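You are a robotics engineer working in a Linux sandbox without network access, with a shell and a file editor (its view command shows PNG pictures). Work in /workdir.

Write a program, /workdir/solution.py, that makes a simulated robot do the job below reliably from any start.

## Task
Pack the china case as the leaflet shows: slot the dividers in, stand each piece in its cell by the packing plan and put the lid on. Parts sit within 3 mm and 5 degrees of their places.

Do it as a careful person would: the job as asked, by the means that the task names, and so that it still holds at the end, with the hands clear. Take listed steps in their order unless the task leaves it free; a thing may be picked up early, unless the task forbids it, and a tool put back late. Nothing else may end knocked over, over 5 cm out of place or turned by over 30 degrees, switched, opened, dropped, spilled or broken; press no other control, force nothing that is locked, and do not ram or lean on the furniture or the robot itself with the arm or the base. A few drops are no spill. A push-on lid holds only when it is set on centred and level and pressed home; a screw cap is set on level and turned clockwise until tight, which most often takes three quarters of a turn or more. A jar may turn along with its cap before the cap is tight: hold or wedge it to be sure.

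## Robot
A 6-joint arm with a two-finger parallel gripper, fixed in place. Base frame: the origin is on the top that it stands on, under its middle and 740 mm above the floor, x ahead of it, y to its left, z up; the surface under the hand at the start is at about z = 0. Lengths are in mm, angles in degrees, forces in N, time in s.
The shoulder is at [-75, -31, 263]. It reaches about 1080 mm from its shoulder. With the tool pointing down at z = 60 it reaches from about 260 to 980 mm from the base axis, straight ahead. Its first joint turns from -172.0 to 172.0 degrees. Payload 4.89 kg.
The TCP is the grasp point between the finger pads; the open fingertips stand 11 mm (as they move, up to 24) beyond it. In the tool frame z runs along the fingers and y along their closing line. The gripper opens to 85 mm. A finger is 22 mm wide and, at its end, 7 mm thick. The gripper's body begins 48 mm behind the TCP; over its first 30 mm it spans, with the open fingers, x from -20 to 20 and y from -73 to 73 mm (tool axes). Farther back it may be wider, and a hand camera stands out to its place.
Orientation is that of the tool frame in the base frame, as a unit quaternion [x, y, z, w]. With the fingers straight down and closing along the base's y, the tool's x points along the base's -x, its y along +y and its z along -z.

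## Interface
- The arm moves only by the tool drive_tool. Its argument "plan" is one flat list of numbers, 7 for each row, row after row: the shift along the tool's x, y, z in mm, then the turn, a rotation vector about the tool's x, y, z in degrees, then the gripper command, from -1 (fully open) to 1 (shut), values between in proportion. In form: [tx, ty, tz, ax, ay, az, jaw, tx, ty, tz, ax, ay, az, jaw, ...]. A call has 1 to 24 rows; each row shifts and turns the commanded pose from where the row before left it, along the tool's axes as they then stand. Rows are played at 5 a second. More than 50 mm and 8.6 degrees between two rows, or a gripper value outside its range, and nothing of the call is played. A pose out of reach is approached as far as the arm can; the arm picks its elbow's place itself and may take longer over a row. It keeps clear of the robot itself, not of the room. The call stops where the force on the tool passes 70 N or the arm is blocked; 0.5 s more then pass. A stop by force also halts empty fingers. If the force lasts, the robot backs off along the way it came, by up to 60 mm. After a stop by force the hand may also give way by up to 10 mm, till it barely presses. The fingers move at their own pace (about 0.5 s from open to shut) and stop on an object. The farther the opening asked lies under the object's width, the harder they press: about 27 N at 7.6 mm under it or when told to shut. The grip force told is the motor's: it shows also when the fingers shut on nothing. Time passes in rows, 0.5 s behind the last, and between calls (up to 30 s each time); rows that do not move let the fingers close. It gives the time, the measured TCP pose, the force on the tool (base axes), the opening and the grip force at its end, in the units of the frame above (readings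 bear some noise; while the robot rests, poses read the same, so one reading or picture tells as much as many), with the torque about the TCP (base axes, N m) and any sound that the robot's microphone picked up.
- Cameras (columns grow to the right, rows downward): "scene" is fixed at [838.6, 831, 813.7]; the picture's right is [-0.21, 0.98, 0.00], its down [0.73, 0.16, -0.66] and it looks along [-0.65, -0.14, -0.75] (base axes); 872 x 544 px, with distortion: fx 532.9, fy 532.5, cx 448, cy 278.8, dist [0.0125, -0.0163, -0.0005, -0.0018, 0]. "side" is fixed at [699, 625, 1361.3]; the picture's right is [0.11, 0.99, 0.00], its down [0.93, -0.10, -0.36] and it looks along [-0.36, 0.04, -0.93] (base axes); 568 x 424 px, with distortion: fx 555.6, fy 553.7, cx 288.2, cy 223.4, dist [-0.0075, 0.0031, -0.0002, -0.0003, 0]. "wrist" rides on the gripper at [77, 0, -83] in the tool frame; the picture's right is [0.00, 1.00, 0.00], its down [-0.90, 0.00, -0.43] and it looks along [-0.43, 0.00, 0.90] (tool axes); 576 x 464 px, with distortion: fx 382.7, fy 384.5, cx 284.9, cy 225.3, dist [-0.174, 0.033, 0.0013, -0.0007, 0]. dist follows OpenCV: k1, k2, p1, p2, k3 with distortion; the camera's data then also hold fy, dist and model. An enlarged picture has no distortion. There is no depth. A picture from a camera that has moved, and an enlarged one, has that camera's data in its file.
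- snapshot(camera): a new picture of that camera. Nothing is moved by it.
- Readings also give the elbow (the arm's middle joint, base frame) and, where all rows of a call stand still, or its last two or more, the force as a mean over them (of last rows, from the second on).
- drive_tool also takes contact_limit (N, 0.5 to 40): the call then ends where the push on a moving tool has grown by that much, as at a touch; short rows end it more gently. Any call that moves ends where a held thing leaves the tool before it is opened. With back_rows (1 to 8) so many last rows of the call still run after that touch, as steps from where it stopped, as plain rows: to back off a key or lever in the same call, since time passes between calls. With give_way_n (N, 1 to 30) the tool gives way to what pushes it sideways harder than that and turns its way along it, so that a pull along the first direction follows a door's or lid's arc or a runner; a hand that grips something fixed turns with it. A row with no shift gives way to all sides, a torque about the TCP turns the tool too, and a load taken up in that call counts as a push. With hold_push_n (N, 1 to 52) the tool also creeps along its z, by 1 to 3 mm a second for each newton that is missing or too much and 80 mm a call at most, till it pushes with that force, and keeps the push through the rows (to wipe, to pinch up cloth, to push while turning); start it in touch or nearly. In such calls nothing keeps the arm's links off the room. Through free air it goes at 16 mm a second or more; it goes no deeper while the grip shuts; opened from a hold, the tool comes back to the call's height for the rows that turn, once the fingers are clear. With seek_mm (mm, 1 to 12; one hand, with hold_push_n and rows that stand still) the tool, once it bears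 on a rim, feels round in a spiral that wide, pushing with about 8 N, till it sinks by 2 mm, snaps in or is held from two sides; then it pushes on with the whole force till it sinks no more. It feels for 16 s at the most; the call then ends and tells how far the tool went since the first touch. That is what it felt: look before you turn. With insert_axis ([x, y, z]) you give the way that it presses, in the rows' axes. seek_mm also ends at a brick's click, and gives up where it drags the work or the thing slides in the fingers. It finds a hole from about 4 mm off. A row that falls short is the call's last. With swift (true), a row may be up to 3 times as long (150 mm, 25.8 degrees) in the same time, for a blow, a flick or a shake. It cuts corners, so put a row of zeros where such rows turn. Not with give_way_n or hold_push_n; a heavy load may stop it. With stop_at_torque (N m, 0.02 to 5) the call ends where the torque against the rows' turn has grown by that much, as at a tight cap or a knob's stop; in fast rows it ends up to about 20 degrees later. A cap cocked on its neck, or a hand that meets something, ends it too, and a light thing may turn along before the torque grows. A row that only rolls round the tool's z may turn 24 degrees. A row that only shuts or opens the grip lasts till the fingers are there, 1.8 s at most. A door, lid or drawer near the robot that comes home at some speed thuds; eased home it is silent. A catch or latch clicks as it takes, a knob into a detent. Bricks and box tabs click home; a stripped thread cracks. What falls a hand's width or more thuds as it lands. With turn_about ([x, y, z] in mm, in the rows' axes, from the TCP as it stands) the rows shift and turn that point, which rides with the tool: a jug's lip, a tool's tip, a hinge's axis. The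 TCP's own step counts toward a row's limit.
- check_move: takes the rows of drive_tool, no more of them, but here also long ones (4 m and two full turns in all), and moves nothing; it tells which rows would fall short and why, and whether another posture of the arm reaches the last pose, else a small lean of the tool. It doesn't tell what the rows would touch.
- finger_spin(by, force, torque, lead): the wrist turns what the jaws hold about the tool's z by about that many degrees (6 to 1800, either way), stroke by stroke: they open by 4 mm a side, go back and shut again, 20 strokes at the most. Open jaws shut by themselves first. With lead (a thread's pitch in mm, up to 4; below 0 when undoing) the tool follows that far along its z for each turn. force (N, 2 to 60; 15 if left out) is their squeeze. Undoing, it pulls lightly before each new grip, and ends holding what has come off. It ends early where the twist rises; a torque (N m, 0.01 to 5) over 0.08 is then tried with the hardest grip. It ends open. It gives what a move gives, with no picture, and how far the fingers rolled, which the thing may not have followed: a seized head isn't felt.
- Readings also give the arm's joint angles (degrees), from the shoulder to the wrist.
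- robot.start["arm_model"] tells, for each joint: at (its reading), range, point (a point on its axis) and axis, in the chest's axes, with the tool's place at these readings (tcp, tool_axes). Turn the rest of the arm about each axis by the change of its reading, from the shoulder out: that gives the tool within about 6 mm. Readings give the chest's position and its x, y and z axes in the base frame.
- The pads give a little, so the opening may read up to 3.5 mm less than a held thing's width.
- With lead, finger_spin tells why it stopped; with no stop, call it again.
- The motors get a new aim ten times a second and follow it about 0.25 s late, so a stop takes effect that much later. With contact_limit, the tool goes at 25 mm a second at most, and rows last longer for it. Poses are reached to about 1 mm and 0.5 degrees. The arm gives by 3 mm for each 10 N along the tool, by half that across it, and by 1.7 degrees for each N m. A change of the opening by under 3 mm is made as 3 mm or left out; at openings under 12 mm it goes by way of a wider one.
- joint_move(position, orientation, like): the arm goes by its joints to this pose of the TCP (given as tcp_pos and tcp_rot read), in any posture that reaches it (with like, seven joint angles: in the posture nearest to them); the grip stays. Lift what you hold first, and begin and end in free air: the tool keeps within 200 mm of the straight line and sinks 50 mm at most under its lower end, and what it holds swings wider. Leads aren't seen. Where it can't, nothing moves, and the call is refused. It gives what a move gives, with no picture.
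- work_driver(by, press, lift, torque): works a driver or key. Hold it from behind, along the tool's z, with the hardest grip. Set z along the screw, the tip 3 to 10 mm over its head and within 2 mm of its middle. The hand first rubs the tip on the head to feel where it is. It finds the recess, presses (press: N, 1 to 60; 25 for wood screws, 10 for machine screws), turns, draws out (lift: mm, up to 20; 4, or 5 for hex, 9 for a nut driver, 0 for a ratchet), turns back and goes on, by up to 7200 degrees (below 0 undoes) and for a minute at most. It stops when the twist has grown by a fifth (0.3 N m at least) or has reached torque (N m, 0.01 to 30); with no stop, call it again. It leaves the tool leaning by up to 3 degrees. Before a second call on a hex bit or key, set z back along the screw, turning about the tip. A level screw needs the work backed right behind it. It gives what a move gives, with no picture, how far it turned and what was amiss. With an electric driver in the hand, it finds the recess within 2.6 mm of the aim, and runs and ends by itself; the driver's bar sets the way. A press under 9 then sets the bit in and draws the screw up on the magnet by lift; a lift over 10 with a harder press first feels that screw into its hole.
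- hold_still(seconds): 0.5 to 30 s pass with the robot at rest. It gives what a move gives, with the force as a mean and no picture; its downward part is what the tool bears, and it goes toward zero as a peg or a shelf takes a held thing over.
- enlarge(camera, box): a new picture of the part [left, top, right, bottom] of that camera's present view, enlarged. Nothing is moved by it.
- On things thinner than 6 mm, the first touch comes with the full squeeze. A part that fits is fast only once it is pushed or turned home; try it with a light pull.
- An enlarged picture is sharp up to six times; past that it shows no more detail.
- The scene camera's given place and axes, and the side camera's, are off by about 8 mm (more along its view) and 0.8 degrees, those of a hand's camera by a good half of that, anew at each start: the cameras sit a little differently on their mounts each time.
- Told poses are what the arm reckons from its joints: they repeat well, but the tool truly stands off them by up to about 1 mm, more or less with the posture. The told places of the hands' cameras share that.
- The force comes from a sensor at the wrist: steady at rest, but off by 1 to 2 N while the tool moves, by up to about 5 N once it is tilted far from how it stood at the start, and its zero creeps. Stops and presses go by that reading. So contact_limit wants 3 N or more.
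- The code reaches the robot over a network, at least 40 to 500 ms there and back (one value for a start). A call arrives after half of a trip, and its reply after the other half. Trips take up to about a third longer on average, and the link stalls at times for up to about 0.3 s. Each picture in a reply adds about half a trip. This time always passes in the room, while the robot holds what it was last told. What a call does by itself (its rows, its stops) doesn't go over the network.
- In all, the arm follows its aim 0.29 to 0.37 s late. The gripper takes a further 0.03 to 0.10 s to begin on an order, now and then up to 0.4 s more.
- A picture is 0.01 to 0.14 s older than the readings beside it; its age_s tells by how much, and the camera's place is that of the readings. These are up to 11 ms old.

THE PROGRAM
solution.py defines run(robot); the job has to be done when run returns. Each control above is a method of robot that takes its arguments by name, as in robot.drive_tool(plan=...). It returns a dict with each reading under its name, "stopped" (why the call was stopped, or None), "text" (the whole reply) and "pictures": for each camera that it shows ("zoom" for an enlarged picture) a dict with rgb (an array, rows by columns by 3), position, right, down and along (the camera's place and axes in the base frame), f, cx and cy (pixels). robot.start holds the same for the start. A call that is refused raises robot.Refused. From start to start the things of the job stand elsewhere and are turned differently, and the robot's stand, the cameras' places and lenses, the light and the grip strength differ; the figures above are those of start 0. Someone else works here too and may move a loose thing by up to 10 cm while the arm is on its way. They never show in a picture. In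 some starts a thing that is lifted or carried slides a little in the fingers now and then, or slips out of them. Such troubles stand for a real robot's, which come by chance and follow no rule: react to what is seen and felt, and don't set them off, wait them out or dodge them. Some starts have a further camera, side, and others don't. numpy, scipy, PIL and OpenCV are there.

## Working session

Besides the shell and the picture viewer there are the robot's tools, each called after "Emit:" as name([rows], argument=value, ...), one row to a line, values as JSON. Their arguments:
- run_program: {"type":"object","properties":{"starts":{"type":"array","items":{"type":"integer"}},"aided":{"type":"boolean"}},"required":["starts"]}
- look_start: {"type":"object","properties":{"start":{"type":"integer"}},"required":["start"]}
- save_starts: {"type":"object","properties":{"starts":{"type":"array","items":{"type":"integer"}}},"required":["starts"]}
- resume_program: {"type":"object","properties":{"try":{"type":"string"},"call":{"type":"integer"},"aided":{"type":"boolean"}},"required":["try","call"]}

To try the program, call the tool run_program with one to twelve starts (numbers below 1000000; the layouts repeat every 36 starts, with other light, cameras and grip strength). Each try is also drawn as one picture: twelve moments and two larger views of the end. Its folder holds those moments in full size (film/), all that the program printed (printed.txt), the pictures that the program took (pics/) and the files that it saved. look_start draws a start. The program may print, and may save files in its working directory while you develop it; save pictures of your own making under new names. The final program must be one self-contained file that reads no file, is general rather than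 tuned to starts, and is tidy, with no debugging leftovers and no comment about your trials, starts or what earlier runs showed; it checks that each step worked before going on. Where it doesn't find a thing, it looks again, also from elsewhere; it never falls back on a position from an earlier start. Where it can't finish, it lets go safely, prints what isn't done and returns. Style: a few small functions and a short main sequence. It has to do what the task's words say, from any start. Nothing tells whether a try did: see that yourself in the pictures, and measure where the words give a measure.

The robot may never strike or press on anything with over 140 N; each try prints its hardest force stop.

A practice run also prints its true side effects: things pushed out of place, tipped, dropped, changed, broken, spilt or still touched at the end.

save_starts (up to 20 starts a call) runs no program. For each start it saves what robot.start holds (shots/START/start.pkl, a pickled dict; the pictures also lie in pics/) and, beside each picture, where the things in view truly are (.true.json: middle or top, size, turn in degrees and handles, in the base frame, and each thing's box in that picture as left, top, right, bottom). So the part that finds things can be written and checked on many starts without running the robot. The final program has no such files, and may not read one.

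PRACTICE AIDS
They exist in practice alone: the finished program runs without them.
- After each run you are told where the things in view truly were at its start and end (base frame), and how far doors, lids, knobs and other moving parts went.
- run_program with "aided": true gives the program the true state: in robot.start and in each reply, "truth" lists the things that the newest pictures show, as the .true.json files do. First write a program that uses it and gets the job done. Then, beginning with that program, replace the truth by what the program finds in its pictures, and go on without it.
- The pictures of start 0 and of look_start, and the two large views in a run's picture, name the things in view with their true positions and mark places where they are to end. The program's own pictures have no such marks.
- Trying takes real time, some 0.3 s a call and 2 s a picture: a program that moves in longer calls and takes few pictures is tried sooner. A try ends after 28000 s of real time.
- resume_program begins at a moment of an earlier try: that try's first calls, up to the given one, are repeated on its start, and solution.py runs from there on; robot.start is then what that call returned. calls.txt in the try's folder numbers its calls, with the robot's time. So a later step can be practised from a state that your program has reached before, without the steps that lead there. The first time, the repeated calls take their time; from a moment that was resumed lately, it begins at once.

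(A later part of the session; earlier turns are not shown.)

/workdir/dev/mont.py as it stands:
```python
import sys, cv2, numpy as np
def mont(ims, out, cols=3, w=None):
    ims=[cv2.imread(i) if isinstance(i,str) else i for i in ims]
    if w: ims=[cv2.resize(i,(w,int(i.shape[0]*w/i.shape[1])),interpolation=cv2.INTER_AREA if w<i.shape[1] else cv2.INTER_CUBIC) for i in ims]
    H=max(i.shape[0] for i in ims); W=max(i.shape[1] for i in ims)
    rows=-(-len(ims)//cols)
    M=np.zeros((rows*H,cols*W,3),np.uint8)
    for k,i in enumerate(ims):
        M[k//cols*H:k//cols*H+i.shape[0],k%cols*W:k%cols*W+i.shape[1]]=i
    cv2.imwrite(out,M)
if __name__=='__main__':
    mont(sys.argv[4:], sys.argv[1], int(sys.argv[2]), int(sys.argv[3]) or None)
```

```bash
cd /workdir; cat dev/s6_job.py; cat dev/dbg.py; cat dev/lg.sh dev/ev.sh; cat dev/x_wall.py
```

```text
# ---------------------------------------------------------------- the job

DIAGONALS = (45, 135, 225, 315)


def survey(bench):
    """Find the things, the side of the case that bears the label, and how the wrist camera truly sits."""
    arm = bench.arm
    arm.move(at_height(arm.stance, ABOVE_ALL))
    fixed = [arm.look(camera) for camera in bench.cameras]
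    for thing in (PLAN, LEAFLET, LID, RACK, CASE):
        score, pose = max((bench.glimpse(view, thing) for view in fixed), key=lambda found: found[0])
        note('glimpse', thing.name, round(score, 2), pose.round())
        if score > .45:
            bench.poses[thing.name] = pose
    bench.find(CASE, ABOVE_ALL)
    case, views = bench.case, []
    above = Stance(np.array([*case[:2], ABOVE_ALL]), 0)
    for turn in range(-150, 151, 60):
        bench.go(bench.choose((lifted(above._replace(heading=posture(above)[0] + turn), -down) for down in (0, 50, 100)), 85))
        views.append(arm.look())
    for side, back, height in ((90, 115, 200), (90, -10, 170), (-90, -10, 170), (-90, 115, 200)):
        bench.go(bench.choose((Stance(place(case + [0, 0, side + turn], [-back, 0, height + up]), case[2] + side + turn)
                               for up in (0, 50, 100) for turn in (0, 15, -15, 30, -30)), 85))
        views.append(arm.look())
    case, mount, met = calibrate(views, case)
    note('calibrate', case.round(2), mount.round(2), met.round(2))
    require(met.min() > .45, 'the case did not stay in its place')
    arm.mount[:] = mount
    labels = [label_share(views, case + [0, 0, turn]) for turn in (0, 180)]
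    note('labels', np.round(labels, 2))
    require(max(labels) > max(.1, 3 * min(labels)), 'the label on the case is not to be seen')
    bench.poses[CASE.name] = case + [0, 0, 180 * np.argmax(labels)]
    bench.find(LID)
    for view in views[:6]:
        bench.note_pieces(view)
    note('pieces', ' '.join('%s(%.0f,%.0f)' % (s.kind, *s.foot[:2]) for s in bench.loose))


def study_plan(bench):
    plans = (read_plan(view, bench.glimpse(view, PLAN)[1]) for view in bench.all_views())
    bench.plan = next(filter(None, plans), None)
    require(bench.plan, 'the packing plan cannot be read')


def take_divider(bench, item):
    for _ in range(3):
        view = bench.find(RACK)
        racked = spot_dividers(view, bench.poses[RACK.name])
        found = sorted((pose for seen, _, pose in racked if seen is item), key=lambda pose: apart(pose, SHOULDER_AT))
        if found:
            pose = refine([view], item, found[0], (5, 3, 2, 1), (3, 3, 1))[0]
            return take(bench, item, approach(bench, grips(item, [*pose[:2], 0], (pose[2], pose[2] + 180)), item.width + 16))
        rack_again(bench, item, min(ROWS, key=[row for _, row, _ in racked].count))
    raise Setback(f'the {item.name} does not stay in the rack')


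def press_home(bench, item, point, heading):
    """Press a part that was put in place; if the fingers meet nothing there, it isn't fitted."""
    left = press(bench, place(bench.case, point), bench.case[2] + heading)
    if left < -2.5:
        bench.fitted.discard((item.name, *point))
    require(abs(left) < 1.8, f'the {item.name} is not home')


def slot_divider(bench, item, along):
    point, turn = ((16, 0, RIM), 0) if item is LONG else ((along, 16, RIM), 90)
    bench.find(CASE)
    if (item.name, *point) not in bench.fitted:
        take_divider(bench, item)
        seat = carry(bench, [along, 0, FLOOR - 5], (turn, turn + 180))
        require(insert(bench, seat, RIM - FLOOR, 14), f'the {item.name} does not go into its slots')
        let_go(bench)
        bench.fitted.add((item.name, *point))
    press_home(bench, item, point, turn)


def bring_piece(bench, kind, cell):
    foot = bench.claim_piece(kind)
    take_piece(bench, kind, stand_up(bench, kind) if foot is None else foot)
    set_down(bench, carry(bench, [*cell, FLOOR], DIAGONALS))


def centre_piece(bench, item, foot, cell):
    """Ease a piece over to the middle of its cell."""
    stance = approach(bench, grips(item, foot, bench.case[2] + np.array(DIAGONALS)), item.width + 10)
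    take(bench, item, stance, lift=5)
    seat = stance._replace(position=stance.position + bench.cell_floor(cell) - foot)
    bench.arm.move(lifted(seat, 5))
    set_down(bench, seat)


def pack_piece(bench, number):
    """Look into the piece's cell, and do what is wanting, until it stands in the middle."""
    kind, cell = bench.plan[number]
    for allowed in (1.7, 1.7, 2, 2.3, 2.6):
        foot = piece_in_cell(bench.find(CASE), kind, bench.cell_floor(cell))
        bench.packed.discard(cell)
        if foot is None:
            bring_piece(bench, kind, cell)
        elif apart(foot, bench.cell_floor(cell)) > allowed:
            centre_piece(bench, KINDS[kind].item, foot, cell)
        else:
            bench.loose = [seen for seen in bench.loose if apart(seen.foot, foot) > 28]
            return bench.packed.add(cell)
    raise Setback(f'the {KINDS[kind].item.name} does not stay in the middle of its cell')


def take_lid(bench):
    """Lift the lid. If it lies under the edge of the robot's stand, it is drawn out from there first."""
    bench.find(LID)
    arm, pose = bench.arm, bench.poses[LID.name]
    stance = approach(bench, grips(COVER, [*pose[:2], 0], (pose[2], pose[2] + 180)), COVER.width + 20)
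    take(bench, COVER, stance, lift=20)
    obstacles = bench.obstacles()
    aside = (stance._replace(position=stance.position + place((0, 0, bearing), [by, 0, 0]))
             for by in range(0, 90, 10) for bearing in range(0, 360, 30))
    clear = roomy(aside, lambda s: bench.room(line(s, at_height(s, TRAVEL), 8), COVER.width, obstacles), 16, -np.inf)
    stance = next(filter(bench.reaches, clear), stance)
    note('drawn', (stance.position - bench.held[1].position).round())
    bench.held = COVER, stance
    require(arm.move(lifted(stance, 20), step=10) and arm.move(at_height(stance, TRAVEL), step=20), 'the lid slipped out of the fingers')


def close_lid(bench):
    point = (0, 0, SHOULDER + 66)
    if (COVER.name, *point) not in bench.fitted:
        view = bench.find(CASE)
        feet = [(piece_in_cell(view, kind, bench.cell_floor(cell)), bench.cell_floor(cell)) for kind, cell in bench.plan]
        for number, (foot, middle) in enumerate(feet):
            if foot is None or apart(foot, middle) > 2.1:
                pack_piece(bench, number)
        take_lid(bench)
        require(insert(bench, carry(bench, [0, 0, SHOULDER], (0, 180)), RIM - SHOULDER, 3), 'the lid does not go on')
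        let_go(bench, 20)
        del bench.poses[LID.name]
        bench.fitted.add((COVER.name, *point))
    press_home(bench, COVER, point, 0)


def persist(bench, step, *details):
    """Do a step. After a setback: free the hand, look round there and try again. Gives the last setback, if any."""
    setback, bench.blocked = None, []
    for bench.setbacks in range(7):
        try:
            if setback:
                put_back(bench)
                if bench.plan:
                    bench.note_pieces(bench.look_at(bench.arm.position, 280, bench.arm.stance.heading))
            return step(bench, *details)
        except Setback as error:
            note('SETBACK', error)
            setback = error
    return setback


def withdraw(bench):
    """End with the hand open, empty and clear."""
    arm = bench.arm
    try:
        put_back(bench)
    except Setback:
        arm.feel_down(at_height(arm.stance, TIP), step=3, force=6)
        let_go(bench)
    arm.move(at_height(arm.stance, ABOVE_ALL))


STEPS = [('finding the things', survey), ('reading the plan', study_plan), (LONG.name, slot_divider, LONG, 0),
         *((SHORT.name, slot_divider, SHORT, along) for along in (-PITCH, 0, PITCH)),
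         *((KINDS[kind].item.name, pack_piece, number) for number, kind in enumerate(CONTENTS)),
         (COVER.name, close_lid)]


def run(robot):
    bench = Bench(robot)
    for done, (_, *step) in enumerate(STEPS):
        setback = persist(bench, *step)
        if setback:
            print(f'Stopped, as {setback}. Not done: {", ".join(name for name, *_ in STEPS[done:])}.')
            break
    withdraw(bench)


# ---------------------------------------------------------------- development only
import pickle, time, traceback
LOG = open('log.txt', 'w'); STATE = {}
np.set_printoptions(precision=2, suppress=True, linewidth=200)
def note(*a):
    print('#', *a, file=LOG, flush=True); STATE['tag'] = str(a[0])
class Rec:
    def __init__(s, r):
        s.r = r; s.start = r.start; s.Refused = r.Refused; s.pics = []; s.n = 0; s.last = r.start; s.seen = {}
    def __getattr__(s, name):
        def f(**k):
            x = getattr(s.r, name)(**k); s.n += 1
            if name == 'check_move':
                if 'fall short' in x['text']: print('# NO', x['text'].split('(', 1)[-1][:90], file=LOG, flush=True)
                return x
            if 'tcp_pos' in x: s.last = x
            p = np.array(s.last['tcp_pos']); A = Rotation.from_quat(s.last['tcp_rot']).as_matrix(); h = np.degrees(np.arctan2(-A[0, 1], A[1, 1]))
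            held = ''
            T = [t for t in x.get('truth') or [] if 'rack' not in t['name'] and t['name'] != 'china case']
            if T and s.last['grip_force'] > 5:
                t = min(T, key=lambda t: np.linalg.norm(t['centre'] - p))
                if np.linalg.norm(t['centre'] - p) < 90: held = '| %s %s yaw %.0f tilt %s' % (t['name'], np.round(spin('z', -h) @ (t['centre'] - p), 1), wrap(t['yaw'] - h, 180), t['tilt'])
            if name == 'enlarge':
                s.pics.append(dict(n=s.n, tag=STATE.get('tag'), camera=k['camera'], pic=x['pictures']['zoom'], truth=x.get('truth'), pos=p, axes=A, opening=s.last['opening']))
                print(s.n, 'pic', k['camera'], held, file=LOG, flush=True)
            else:
                o = ' '.join('%s=%s' % (a[:7], b) for a, b in k.items() if a != 'plan')
                snd = [l for l in x['text'].split('\n') if 'sound' in l.lower() or 'heard' in l.lower() or 'short' in l.lower()]
                print(s.n, 't%.0f' % x['clock'], 'r%d' % (len(k.get('plan', [])) // 7), o, p, 'h%.1f' % h, 'F', x['ft_force'], 'T', x['ft_torque'], 'o', x['opening'], (x['stopped'] or '')[:50], *snd, held, file=LOG, flush=True)
            return x
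        return f
_run, _Bench = run, Bench
class Bench(_Bench):
    def __init__(s, r):
        super().__init__(r); STATE['bench'] = s
def run(robot):
    rec = Rec(robot); t0 = time.process_time()
    try:
        _run(rec)
    except Exception:
        traceback.print_exc(file=LOG); print('CRASH', traceback.format_exc()[-300:])
    note('cpu', round(time.process_time() - t0))
    b = STATE['bench']
    STATE['bench'].arm.look('scene'); final_report(rec)
    pickle.dump(dict(pics=rec.pics, mount=b.arm.mount, poses=b.poses), open('log.pkl', 'wb')); LOG.close()
def final_report(rec):
    T = {}
    for p in rec.pics[-1:]:
        for t in p['truth'] or []: T[(t['name'], tuple(t['centre']))] = t
    note('final', [(t['name'], t['centre'], t['yaw'], t['tilt']) for t in T.values()])
#!/bin/bash
# lg.sh RUN START from to
awk -v a=$3 -v b=$4 '/^[0-9]/{n=$1} n>=a && n<=b' /workdir/runs/$1_start$2/log.txt | grep -v '^# go' | sed 's/insert_=\[[^]]*\]//; s/stopped in row/STOP/; s/: the force on the tool changed by*//; s/ T \[[^]]*\]//; s/  */ /g' | cut -c1-${5:-150}
#!/bin/bash
# ev.sh RUN START [skip] [count]: events with call numbers
awk '/^[0-9]/{n=$1} /^# (guess|pin fal|SETB|gripped|placed|approach|WARN|NO|seated|wiggled)|Traceback|Error/{print n, $0}' /workdir/runs/$1_start$2/log.txt | sed 's/  */ /g; s/ # / /; s/fallen //' | cut -c1-100 | tail -n +${3:-1} | head -${4:-50}
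# practice: lay pieces close along the case, the lid or another piece
exec(''' ''')
STEPS[:] = STEPS[:2] + [STEPS[i] for i in (6, 8, 10, 12)]
_take, DROPPED = take, {}
def take(bench, item, stance, **k):
    kind = [k_ for k_, x in KINDS.items() if item is x.item]; n = len(bench.packed)
    if not kind or k or DROPPED.get(n): return _take(bench, item, stance, **k)
    DROPPED[n] = 1; arm = bench.arm; kind = kind[0]
    spots = bench.bare_spots()
    _take(bench, item, stance)
    opts = (grip_stance(spot + [0, 0, 52], stance.heading + h, stance.tilt + t) for spot in spots for h in TURNS for t in (-60, 60) if abs(stance.tilt + t) < 78)
    bench.held = None
    bench.go(bench.choose(opts, 75, 14)); arm.set_opening(75); arm.move(at_height(arm.stance, TRAVEL))
    pose, by_sides = bench.find_fallen(kind)
    bench.blocked = lying_grips(by_sides, pose, [(0, 0), (180, 0)])
    take_fallen(bench, kind, pose); bench.blocked = []
    it, grip = bench.held; turn = round(grip.heading - pose[2])
    if n % 2 == 0:
        base = bench.case if n == 0 else bench.poses[LID.name]
        lays = [(*place(base, [x, s * 92, 0])[:2], base[2] + t) for x in (0, 50, -50) for s in (1, -1) for t in (0, 180)]
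    else:
        lays = [(*place((*s.foot[:2], h), [0, 49, 0])[:2], h) for s in sorted(bench.loose, key=lambda s: abs(apart(s.foot, SHOULDER_AT) - 600)) for h in range(0, 360, 30)]
    tiny = it._replace(bottom=it.pinch[None]); bench.held = tiny, grip
    seat = bench.choose((lying_grips(it, l, [(turn, *grip[2:])])[0] for l in lays), it.width + 10, 5)
    bench.go(at_height(seat, TRAVEL)); set_down(bench, seat)
    raise Setback('TEST drop')
_claim = Bench.claim_piece
def claim(self, kind):
    if DROPPED.get(len(self.packed)) == 1:
        DROPPED[len(self.packed)] = 2; return None
    return _claim(self, kind)
Bench.claim_piece = claim
```

```bash
cd /workdir; ls runs | tail -8; dev/lg.sh 028 58 100 135 190; echo; grep -n "stopped in row" runs/028_start58/log.txt | grep -v contact | cut -c1-220 | head
```

```text
026_start1030
026_start1031
026_start1033
027_start1
027_start24
028_start24
028_start58
028_start76
100 t120 r2 contact=4 [653.7 59.2 39.6] h-136.4 F [0.6, 0.2, -0.9] o 62.1 | egg cup [-10.7 -0.6 -14.6] yaw 1 tilt 89
101 t122 r10 contact=3 [653.1 58.3 35.7] h-136.4 F [-0.1, 0.5, 0.3] o 62.1 STOP 6 | egg cup [-11. -0.1 -14.7] yaw 1 tilt 89
# placed 2.7
102 t123 r1 [653.1 58.3 35.6] h-136.4 F [-0.2, 0.6, -0.1] o 72.4 
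103 t126 r7 [653. 58.2 169.7] h-136.4 F [-0.3, 0.4, -0.7] o 72.4 
# SETBACK TEST drop
104 t127 r1 [653.1 58.2 169.8] h-136.4 F [-0.1, 0.2, -0.9] o 85.2 
105 t128 r1 [653.1 58.2 169.8] h-136.4 F [-0.2, 0.1, -0.7] o 85.2 
106 t129 r1 [653.1 58.2 169.8] h-136.4 F [-0.3, 0.0, -0.6] o 85.2 
109 t131 r4 [653.5 58. 280.6] h-136.4 F [0.3, -0.1, -0.4] o 85.2 
110 pic wrist 
111 t133 r1 [653.6 58. 280.5] h-136.4 F [0.1, -0.3, -0.4] o 85.2 
114 t135 r4 [690.9 165.1 220. ] h-136.0 F [0.2, 0.0, 0.2] o 85.2 
115 pic wrist 
# pin case [2. 2. 2.] [691.4 164.2 313.8]
# sits [-1. -6.1] yellow 0.11 0.19
116 t136 r1 [690.8 165. 219.8] h-135.8 F [-0.1, -0.6, 0.2] o 85.2 
117 pic scene 
# guess fallen yellow egg cup 0.48 [ 815. -281. 120.]
# guess fallen yellow egg cup 0.45 [653. -29. 50.]
# WARN tight [-37.]
120 t143 r24 [ 723.9 -315. 224.8] h31.5 F [-2.7, 3.3, 2.3] o 69.5 STOP 24: the force on the tool passed it 
121 pic side 
# guess fallen yellow egg cup 0.92 [659. 61. 140.]
# guess fallen yellow egg cup 0.73 [ 713. -341. 315.]
# guess fallen yellow egg cup 0.47 [ 419. -311. 60.]
# WARN tight [-34.]
124 t147 r11 [658.7 63.7 225. ] h50.1 F [-0.2, 0.0, -0.3] o 85.2 
125 t148 r2 [659.1 61.4 170. ] h50.1 F [-0.1, 0.3, -0.4] o 85.2 
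126 pic wrist 
# pin fallen yellow egg cup [1.64 1.64 1.2 ] [660.1 66. 135.5]
127 pic scene 
# approach [589. 23. 69.] [50. 0. 0.]
129 t150 r1 [659.1 61.4 170.2] h50.1 F [-0.3, 0.2, -0.4] o 50.0 
131 t152 r3 [588.4 22.3 169.8] h50.1 F [0.0, -0.2, -0.7] o 50.0 
132 t153 r2 [589.2 23.3 119.1] h50.1 F [0.4, -0.2, 0.1] o 50.0 
133 pic wrist 
134 t154 r1 [589. 23.4 114.1] h50.1 F [0.1, 0.2, 0.2] o 50.0 
135 t157 r10 contact=4 [589.9 23.4 69.3] h50.1 F [-0.3, 0.3, -0.4] o 50.0 

104:120 t143 r24  [ 723.9 -315.   224.8] h31.5 F [-2.7, 3.3, 2.3] T [-0.29, -0.14, -0.05] o 69.5 stopped in row 24: the force on the tool passed it 
412:456 t579 r24  [ 661.3 -375.   221.6] h34.2 F [-0.4, 0.3, 1.2] T [0.04, 0.01, 0.0] o 73.3 stopped in row 24: the force on the tool passed it 
479:543 t702 r7  [567.1 357.6 169.5] h140.5 F [-0.3, 0.2, 0.1] T [-0.03, -0.02, -0.01] o 20.4 stopped in row 7: the held thing left the tool; th heard: thud 
524:608 t786 r24  [ 722.3 -303.6  216.7] h52.3 F [-2.9, 2.0, 1.0] T [-0.11, -0.17, -0.06] o 84.8 stopped in row 24: the force on the tool passed it 
```

```bash
cd /workdir; cat dev/s1_shapes.py; grep -n "glimpse" runs/028_start58/log.txt; cat dev/show.py
```

```text
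"""Pack the china case: dividers in, each piece into its cell by the plan, lid on.

Lengths are in mm, angles in degrees. A pose on the table is (x, y, yaw).
"""
from collections import namedtuple
from itertools import chain

import cv2
import numpy as np
from scipy import ndimage
from scipy.optimize import least_squares, linear_sum_assignment
from scipy.spatial import cKDTree
from scipy.spatial.transform import Rotation


# ---------------------------------------------------------------- geometry

def spin(axis, angle):
    return Rotation.from_euler(axis, angle, degrees=True).as_matrix()


def wrap(angle, period=360):
    return (angle + period / 2) % period - period / 2


def place(pose, points):
    """Points of a thing's own frame, in the base frame."""
    return np.asarray(points, float) @ spin('z', pose[2]).T + [pose[0], pose[1], 0]


def apart(a, b):
    return np.hypot(a[0] - b[0], a[1] - b[1])


def within(pose, spot, along, across):
    """Whether a spot lies in a rectangle about the pose."""
    return (abs(place((0, 0, -pose[2]), [*(spot[:2] - pose[:2]), 0])[:2]) < (along, across)).all()


def lattice(xs, ys, zs=(0,)):
    return np.array([(x, y, z) for x in xs for y in ys for z in zs], float)


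def block(length, width, *heights):
    return lattice((-length / 2, length / 2), (-width / 2, width / 2), heights)


def border(length, width):
    """Points round a rectangle."""
    xs, ys = np.linspace(-length / 2, length / 2, 9), np.linspace(-width / 2, width / 2, 7)
    return np.vstack([lattice(xs, ys[[0, -1]]), lattice(xs[[0, -1]], ys[1:-1])])


def sheet(length, width, height):
    return lattice(*(np.linspace(-side / 2, side / 2, int(side / 8) + 1) for side in (length, width)), (height,))


def rings(*profile, count=32):
    """Points on circles (radius, height) round the upright axis."""
    a = np.linspace(0, 2 * np.pi, count, endpoint=False)
    return np.vstack([np.c_[r * np.cos(a), r * np.sin(a), np.full(count, z)] for r, z in profile])


def on_card(xs, ups, foot):
    """Points on the face of a card that leans back from its lower edge at height foot."""
    return lattice(xs, ups) @ spin('x', 61).T + [0, 0, foot]


# ---------------------------------------------------------------- the things

# parts: convex point sets whose outlines show, the uppermost first.
# probes: (colour, weight, points, heights); a probe counts where the colour shows at all its heights.
# edge: the colour step from outside to inside of the outline. bulk: points that the hand keeps off.
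Thing = namedtuple('Thing', 'name parts probes edge bulk')
WARMER, BRIGHTER = np.array([1., 0, -1]), np.array([.4, .5, .2])

FLOOR, SHOULDER, RIM, PITCH = 8, 40, 50, 56
MOUTH = block(220, 108, RIM)
HANDLE = lattice((-24, -8, 8, 24), (0,))
WALLS = [('wood', 1, border(232, 120), (4, 38)), ('wood', -.7, border(266, 154), (4, 38))]
CASE = Thing('case', [np.vstack([block(246, 134, 0, SHOULDER), block(236.6, 124.6, RIM)])],
             WALLS + [('brown', -.6, HANDLE, (63,))], WARMER, sheet(246, 134, 46))
LID = Thing('lid', [block(246, 134, 0, 42)],
            [(c, .6 * w, p, z) for c, w, p, z in WALLS] + [('brown', .4, HANDLE, (63,))], WARMER,
            np.vstack([sheet(246, 134, 42), sheet(70, 16, 66)]))
ROWS = (-35, 35, 0)  # the rack's grooves
RACK = Thing('rack', [block(260, 100, 0, 17)],
             [('warm', .6, border(246, 86), (3, 15)), ('warm', -.7, border(280, 120), (3, 15)),
              ('brown', .7, lattice(np.linspace(-120, 120, 9), (-45, -17, 17, 45)), (17,))], WARMER,
             sheet(260, 100, 17))


def card_probes(colour, weight, xs, ups, foot):
    rows = [on_card(xs, (up,), foot) for up in ups]
    return [(colour, weight / len(rows), row, (row[0, 2],)) for row in rows]


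def card_bulk(width, length):
    """Points on a card and on the wall that may be behind it."""
    return np.vstack([on_card(np.arange(-width / 2 - 10, width / 2 + 20, 15), np.arange(0, length + 20, 15), 0) - [0, 12, 0],
                      lattice(np.arange(-450, 451, 30), (length / 2 + 40,), np.arange(0, 700, 30))])


DISC_XS, DISC_UPS = 68.5 * np.arange(-1.5, 2), (83, 156)
PLAN = Thing('plan', [on_card((-150, 150), (0, 222), 31)],
             card_probes('vivid', .8, DISC_XS, DISC_UPS, 31) + card_probes('red', .3, (-36, 36), (19,), 31)
             + card_probes('white', .2, (-120, -70, 70, 120), (15,), 31)
             + card_probes('vivid', -1, DISC_XS, (50, 122), 31), BRIGHTER, card_bulk(300, 257) - [0, 15, 0])
LEAFLET = Thing('leaflet', [on_card((-210, 210), (0, 302), 1)],
                card_probes('white', .6, (-200, -102, 0, 102, 200), (12, 140, 290), 1)
                + card_probes('warm', .4, (-150, -50, 50, 150), (65, 195), 1)
                + card_probes('white', -.5, (-228, 228), (30, 110, 190), 1)
                + card_probes('white', -.3, (-150, -50, 50, 150), (-18,), 1), BRIGHTER, card_bulk(420, 302))
SOLIDS = ((CASE, block(250, 138, 0, 66)), (LID, block(250, 138, 0, 46)), (RACK, block(264, 104, 0, 47)),
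          (PLAN, PLAN.parts[0]), (LEAFLET, LEAFLET.parts[0]))

# What the hand carries, with its x along the hand's heading. The pads close at pinch on width.
# slack: how far the outline in the fingers may be fitted (x, y, z, pitch).
# end: a point on the end that shows a lengthwise slide. bottom: points that keep off the things below.
Item = namedtuple('Item', 'name parts edge pinch width slack end bottom')


def divider(name, length):
    pinch = 76 - length / 2  # its rear end is then under the camera; it sags a little about the pads
    return Item(name, [block(length, 4, 47)], BRIGHTER, np.array([pinch, 0, 36]), 4, (.01, .3, .01, .01),
                (-length / 2 - .02 * pinch, 0, 47), border(length, 4) + [0, 0, 5])


def piece(name, parts, width):
    return Item(name, parts, None, np.array([0, 0, 57]), width, (6, .5, 6, .01), None, rings((21, 0), (22, 30), count=8))


LONG, SHORT = divider('long divider', 226), divider('short divider', 114)
COVER = Item('lid', [block(246, 134, 42)], WARMER, np.array([0, 0, 56]), 16, (.01, .5, 6, 4),
             (34.4, 0, 65.4), border(246, 134))

EGG_CUP = [rings((19.7, 62)), rings((22.4, 62), (22, 48), (19.5, 34), (14, 24)), rings((19, 0), (19, 3))]
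CORDIAL = [rings((18.5, 64)), rings((21.5, 64), (17.5, 0))]
SHAKER = [rings((11, 66)), rings((11, 66), (16.5, 61.2)), rings((16.3, 57), (16.3, 49.5)),
          rings((16.3, 49.5), (21.5, 21), (21, 0))]

# circles: those that show whole from above. ink: its colour on the plan, against the paper's.
Kind = namedtuple('Kind', 'item circles ink')
KINDS = {
    'yellow': Kind(piece('yellow egg cup', EGG_CUP, 45), ((19.7, 62), (22.4, 62)), (1, .85, .3)),
    'blue': Kind(piece('blue egg cup', EGG_CUP, 45), ((19.7, 62), (22.4, 62)), (.22, .38, .75)),
    'dark': Kind(piece('pepper shaker', SHAKER, 34), ((11, 66), (16.5, 61.2)), (.24, .24, .25)),
    'white': Kind(piece('salt shaker', SHAKER, 34), ((11, 66), (16.5, 61.2)), (1.04, 1.04, 1.06)),
    'red': Kind(piece('cordial cup', CORDIAL, 43), ((18.5, 64), (21.5, 64)), (.75, .22, .23)),
}
CONTENTS = ('yellow', 'yellow', 'blue', 'blue', 'dark', 'white', 'red', 'red')  # in the leaflet's order
Sighting = namedtuple('Sighting', 'score kind foot')

SLOPE = 3.5  # of a piece's axis when it lies on its side


def on_its_side(kind):
    """A fallen piece with its top towards +x, as a thing to find and as an item to take."""
    item = KINDS[kind].item
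    *parts, pinch = (part @ spin('y', 90 - SLOPE).T + [-32, 0, 19] for part in (*item.parts, item.pinch))
    parts = parts[:1:-1] if kind in ('dark', 'white') else parts[1:]
    body = lattice((-24, -14, -4) if kind in ('dark', 'white') else (2, 12, 22), (-12, 0, 12))
    probes = [(kind, .6, body, (24,)), ('table', .5, border(92, 70), (20,)), ('table', -.5, lattice(range(-28, 29, 8), (0,)), (24,))]
    return (Thing('fallen ' + item.name, parts, probes, None, None),
            item._replace(pinch=pinch + [1, 0, 0], width=item.width + 1, bottom=pinch + border(120, 44) - [0, 0, 22]))


def lying_flat(item, notches):
    """A fallen divider with its upper edge towards +y, as a thing to find and as an item to take."""
    length = np.ptp(item.bottom[:, 0])
    face, around = border(length - 12, 30), border(length + 16, 58)
    probes = [('tan', .7, face, (4,)), ('tan', -.6, around, (2,)), ('tan', -.2, notches, (4,)),
              ('table', -.3, face, (4,)), ('table', .3, around, (2,))]
    return (Thing('fallen ' + item.name, [block(length, 42, 0, 4)], probes, WARMER, None),
            item._replace(pinch=np.array([0, 0, 10]), width=42, bottom=border(length, 42)))


FALLEN = {LONG.name: lying_flat(LONG, lattice((-PITCH, 0, PITCH), (7, 12, 17))),
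          SHORT.name: lying_flat(SHORT, lattice((0,), (-7, -12, -17))), **{kind: on_its_side(kind) for kind in KINDS}}
4:# glimpse plan 1.1 [599. -83. 220.]
5:# glimpse leaflet 0.88 [917. 127. 225.]
6:# glimpse lid 0.91 [767. 463.  20.]
7:# glimpse rack 0.93 [911. 277.  30.]
8:# glimpse case 0.94 [689. 163. 135.]
import sys,pickle,glob; sys.path.insert(0,'/workdir/dev')
from mont import *
ims=[]
for a in sys.argv[3:]:
    if ':' in a:
        r,s=a.split(':'); P={p['n']:p for p in pickle.load(open(f'/workdir/runs/{r}_start{s}/log.pkl','rb'))['pics']}; continue
    n=min(P,key=lambda k:abs(k-int(a))); im=P[n]['pic']['rgb'][...,::-1].copy(); cv2.putText(im,f'{s}:{n}',(5,25),0,.9,(0,255,255),2); ims.append(im)
mont(ims,'/workdir/v/a.png',int(sys.argv[1]),int(sys.argv[2]))
```

```bash
cd /workdir; python3 dev/show.py 2 700 028:58 117 121
```

```text
(no output)
```

View /workdir/v/a.png

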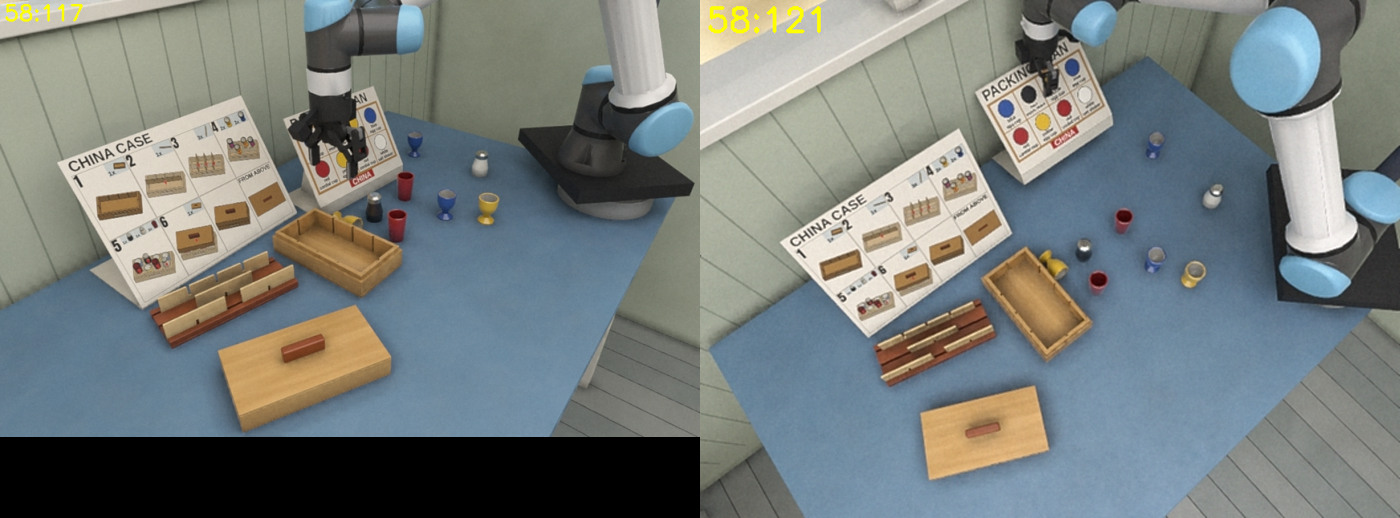

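```bash
cd /workdir; for f in runs/02[4-8]_start*/log.txt; do grep -H "WARN tight" $f | sed 's/runs.//; s/.log.txt:# WARN tight//' ; done | awk '{k=$1; $1=""; a[k]=a[k] $0} END{for(k in a) print k, a[k]}' | tr -d '[].' | sort | cut -c1-160; cat dev/s2_vision.py | sed -n 1,140p
```

```text
024_start17  2
024_start2  7
024_start21  3 7
024_start52        
026_start1009  2 2 1 1 -0 -0
026_start1030  6 7
027_start1      -36 -6
027_start24  3      
028_start24  3   7 7     -0 -2 -2 7 -2   7 7    1 9 10 10
028_start58  -37 -34 -38 -42 -34 -34
028_start76   


# ---------------------------------------------------------------- seeing

def colour_masks(rgb):
    """Where each colour shows, judged against the blue of the table so that the light cancels."""
    logs = np.log(rgb + 8)
    warmth = logs @ np.float32([.5, .5, -1])
    lit = logs.mean(2) > np.log(45)
    table = lit & (warmth <= min(np.percentile(warmth, 45), -.08))
    logs = logs - (np.median(logs[table], 0) if table.sum() > 200 else np.log(np.float32([105, 135, 170])))
    a, b, light = logs[..., 0] - logs[..., 1], logs @ np.float32([.5, .5, -1]), logs.mean(2)
    red, warm = a > .2 + np.maximum(b, .1), b > .5
    masks = dict(
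        warm=warm & ~red, red=red, blue=b < -.17,
        yellow=warm & (a < .13 + .27 * b),
        wood=warm & (a > .13 + .27 * b) & (a < .27 + .39 * b),
        brown=(warm & (a > .27 + .39 * b) | (b > .25) & (a > .05 + .72 * b)) & ~red,  # glossy, it turns pink
        white=(b > .14) & ~warm & (abs(a - .72 * b) < .1) & (light > -.5),
        dark=(light < -.6) & (abs(b - .1) < .3) & ~red,
        table=(abs(a) < .11) & (abs(b) < .14))
    masks['warm'] |= masks['brown']
    masks['tan'] = (b > .28) & (light > -.45) & ~red & ~masks['brown']
    masks['vivid'] = masks['yellow'] | masks['blue'] | masks['dark'] | red
    return {name: mask.astype(np.float32) for name, mask in masks.items()}


class View:
    """A picture without distortion; mount is its camera's error (shift, turn) in the camera's axes."""

    def __init__(self, picture, mount):
        self.rgb = cv2.GaussianBlur(picture['rgb'].astype(np.float32), (0, 0), .7)
        self.masks = colour_masks(self.rgb)
        self.f, self.middle = picture['f'], np.array([picture['cx'], picture['cy']])
        self.told_place = np.array(picture['position'], float)
        self.told_axes = np.array([picture['right'], picture['down'], picture['along']], float).T
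        self.mount = mount

    def frame(self, mount=None):
        mount = self.mount if mount is None else mount
        return (self.told_place + self.told_axes @ mount[:3],
                self.told_axes @ Rotation.from_rotvec(mount[3:], degrees=True).as_matrix())

    def pixels(self, points, mount=None):
        origin, axes = self.frame(mount)
        seen = (points - origin) @ axes
        return seen[..., :2] / np.maximum(seen[..., 2:], 1e-3) * self.f + self.middle

    def inside(self, pixels, margin=3):
        return ((pixels > margin) & (pixels < np.array(self.rgb.shape[1::-1]) - 1 - margin)).all(-1)

    def sample(self, image, points):
        pixels = np.clip(self.pixels(points), -9, 9999).astype(np.float32)
        return cv2.remap(image, pixels.reshape(-1, *pixels.shape[-2:]), None, cv2.INTER_LINEAR)

    def share(self, colour, points):
        return float(self.sample(self.masks[colour], points).mean())

    def hide(self, solid):
        """Take it for bare table where this convex set of points shows."""
        pixels = self.pixels(solid)
        if abs(pixels).max() < 1e5:
            for colour, mask in self.masks.items():
                cv2.fillConvexPoly(mask, cv2.convexHull(pixels.astype(np.int32)), int(colour == 'table'))

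    def scale(self, point):
        """Pixels per mm near a point."""
        return self.f / np.linalg.norm(point - self.frame()[0])


def ground(centre, span, step, z=0):
    ticks = step * np.arange(-int(span / step), int(span / step) + 1)
    xs, ys = np.meshgrid(centre[0] + ticks, centre[1] + ticks, indexing='ij')
    return np.dstack([xs, ys, np.full(xs.shape, z)])


def search(view, thing, centre, span, yaws, step=6):
    """The score and pose at which a thing's colours fit the view best."""
    pad = int(max(np.hypot(p[:, 0], p[:, 1]).max() for _, _, p, _ in thing.probes) / step) + 2
    grid = ground(centre, span + pad * step, step)
    size = len(grid) - 2 * pad
    maps = [np.min([view.sample(view.masks[colour], grid + [0, 0, z]) for z in heights], 0) * weight / len(points)
            for colour, weight, points, heights in thing.probes]
    best = (-np.inf, None)
    for yaw in yaws:
        score = np.zeros((size, size), np.float32)
        for plane, (_, _, points, _) in zip(maps, thing.probes):
            for i, j, _ in np.rint(place((0, 0, yaw), points) / step).astype(int) + pad:
                score += plane[i:i + size, j:j + size]
        score = cv2.GaussianBlur(score, (0, 0), .6)
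        i, j = np.unravel_index(score.argmax(), score.shape)
        if score[i, j] > best[0]:
            best = (float(score[i, j]), np.array([*grid[i + pad, j + pad, :2], yaw]))
    return best


def outline(view, parts, mount):
    """Samples along the visible outline: corner indices and fractions, pixels and outward normals."""
    found, nearer, first = [], [], 0
    for part in parts:
        corners = np.clip(view.pixels(part, mount), -5000, 5000)
        hull = cv2.convexHull(corners.astype(np.float32), returnPoints=False)[:, 0]
        starts, ends = corners[hull], corners[np.roll(hull, -1)]
        lengths = np.linalg.norm(ends - starts, axis=1) + 1e-9
        normals = (ends - starts)[:, ::-1] * [1, -1] / lengths[:, None]
        run = np.arange(1, lengths.sum(), 4)
        side = np.searchsorted(np.cumsum(lengths), run).clip(0, len(hull) - 1)
        along = 1 - (np.cumsum(lengths)[side] - run) / lengths[side]
        pixels = starts[side] + along[:, None] * (ends - starts)[side]
        shown = view.inside(pixels)
        for on_edge, outward in nearer:
            shown &= (pixels @ outward.T - (on_edge * outward).sum(1)).max(1) > 1.5
        found.append(np.c_[first + hull[side], first + np.roll(hull, -1)[side], along, pixels, normals[side]][shown])
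        nearer.append((starts, normals))
        first += len(part)
    found = np.vstack(found)
    return found[:, 0].astype(int), found[:, 1].astype(int), found[:, 2:3], found[:, 3:5], found[:, 5:]


def edge_offsets(view, pixels, normals, reach, edge):
    """How far along each normal the clearest colour step lies, and whether there is one."""
    steps = np.arange(-reach - 1.5, reach + 1.6, .5)
    lines = pixels[:, None] + normals[:, None] * steps[:, None]
    profile = np.mean([cv2.remap(view.rgb, (lines + side * normals[:, None, ::-1] * [1, -1]).astype(np.float32), None,
                                 cv2.INTER_LINEAR, borderMode=cv2.BORDER_REPLICATE) for side in (-1.3, 0, 1.3)], 0)
    change = profile[:, :-2] - profile[:, 2:]
    slope = np.linalg.norm(change, axis=2) if edge is None else change @ edge
    left, mid, right = slope[:, :-2], slope[:, 1:-1], slope[:, 2:]
    peaks = np.where((mid > left) & (mid >= right), np.minimum(mid, 25) / (1 + (steps[2:-2] / reach) ** 2), 0)
    at = (np.arange(len(pixels)), peaks.argmax(1))
    shift = .25 * (left[at] - right[at]) / np.minimum(left[at] - 2 * mid[at] + right[at], -1e-6)
    return steps[2:-2][at[1]] + shift.clip(-.5, .5), (peaks[at] > 0) & (mid[at] > 5)


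def fit(views, shape, edge, guess, slack, reaches):
    """Fit an outline to the views. shape(values) gives the parts and the camera's mount (None: as known).

    Gives the values, how unsure each is, and for each view the share of the outline that was met.
    """
    guess, slack = np.append(guess, 0.), np.append(slack, .05)  # the last value: edges seem shifted by the blur
```

```bash
cd /workdir; for s in 58 76 24; do echo == $s; grep -B7 "SETBACK the fingers missed" runs/028_start$s/log.txt | grep -v "^[0-9]* pic" | sed 's/ T \[[^]]*\]//; s/  */ /g' | cut -c1-170; done
```

```text
== 58
431 t538 r1 [563.2 337. 169.9] h-40.0 F [0.1, 0.2, 0.0] o 80.1 
433 t544 r24 [564.2 353.7 169.6] h133.5 F [0.0, 0.0, 0.8] o 80.1 
434 t545 r1 [564.1 354.5 169.7] h140.5 F [-0.3, -0.2, 0.1] o 80.1 
435 t547 r3 [563.3 353.6 83.2] h141.0 F [-0.1, 0.3, 0.3] o 80.1 
436 t548 r1 [563.1 353.5 78.2] h141.0 F [0.1, -0.2, 0.3] o 80.1 
437 t551 r10 contact=4 [562.5 353.7 33.2] h140.5 F [-0.7, 0.1, 0.1] o 80.1 
438 t552 r1 [563. 353.7 33.3] h140.5 F [0.2, 0.6, 0.4] o 67.7 | pepper shaker [-11.8 0.2 -13.3] yaw -5 tilt 95
# SETBACK the fingers missed the pepper shaker
--
465 t590 r1 [557.8 337.6 170.3] h-45.0 F [0.3, 0.0, 0.0] o 80.1 
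467 t596 r24 [564.2 355.4 169.8] h133.8 F [-0.3, 0.8, 0.1] o 80.1 
468 t597 r1 [564.9 356.5 169.7] h141.1 F [0.0, 0.4, 0.1] o 80.1 
469 t598 r3 [565.7 354.7 83.2] h141.1 F [0.1, 0.3, 0.1] o 80.1 
470 t600 r1 [565.9 355.7 78.1] h141.1 F [0.3, -0.2, 0.1] o 80.1 
471 t602 r10 contact=4 [565.3 355. 33.3] h140.7 F [-0.4, 0.6, 0.8] o 80.1 
472 t604 r1 [565.3 355. 33.3] h140.7 F [-0.2, 0.3, 1.1] o 67.7 | pepper shaker [-10.4 0.5 -13.3] yaw -6 tilt 95
# SETBACK the fingers missed the pepper shaker
== 76
# approach [ 219. -565. 33.] [182. 0. 0.]
397 t541 r1 [ 226.6 -572.7 170. ] h174.8 F [-0.1, 0.0, 0.2] o 80.0 
399 t543 r1 [ 218.8 -565.7 169.8] h-178.4 F [-0.2, 0.1, 0.3] o 80.0 
400 t544 r3 [ 218.6 -565.1 83.1] h-178.5 F [-0.5, -0.2, -0.1] o 80.0 
401 t545 r1 [ 219.4 -565.7 78. ] h-178.4 F [-0.4, 0.0, 0.4] o 80.0 
402 t548 r10 contact=4 [ 217.5 -565.3 33.2] h-178.5 F [0.3, -0.4, 0.7] o 80.4 
403 t550 r1 [ 217.4 -565.2 33.5] h-178.5 F [0.0, 0.5, 0.7] o 68.8 | pepper shaker [ -9.6 0. -13.5] yaw 9 tilt 97
# SETBACK the fingers missed the pepper shaker
== 24
```

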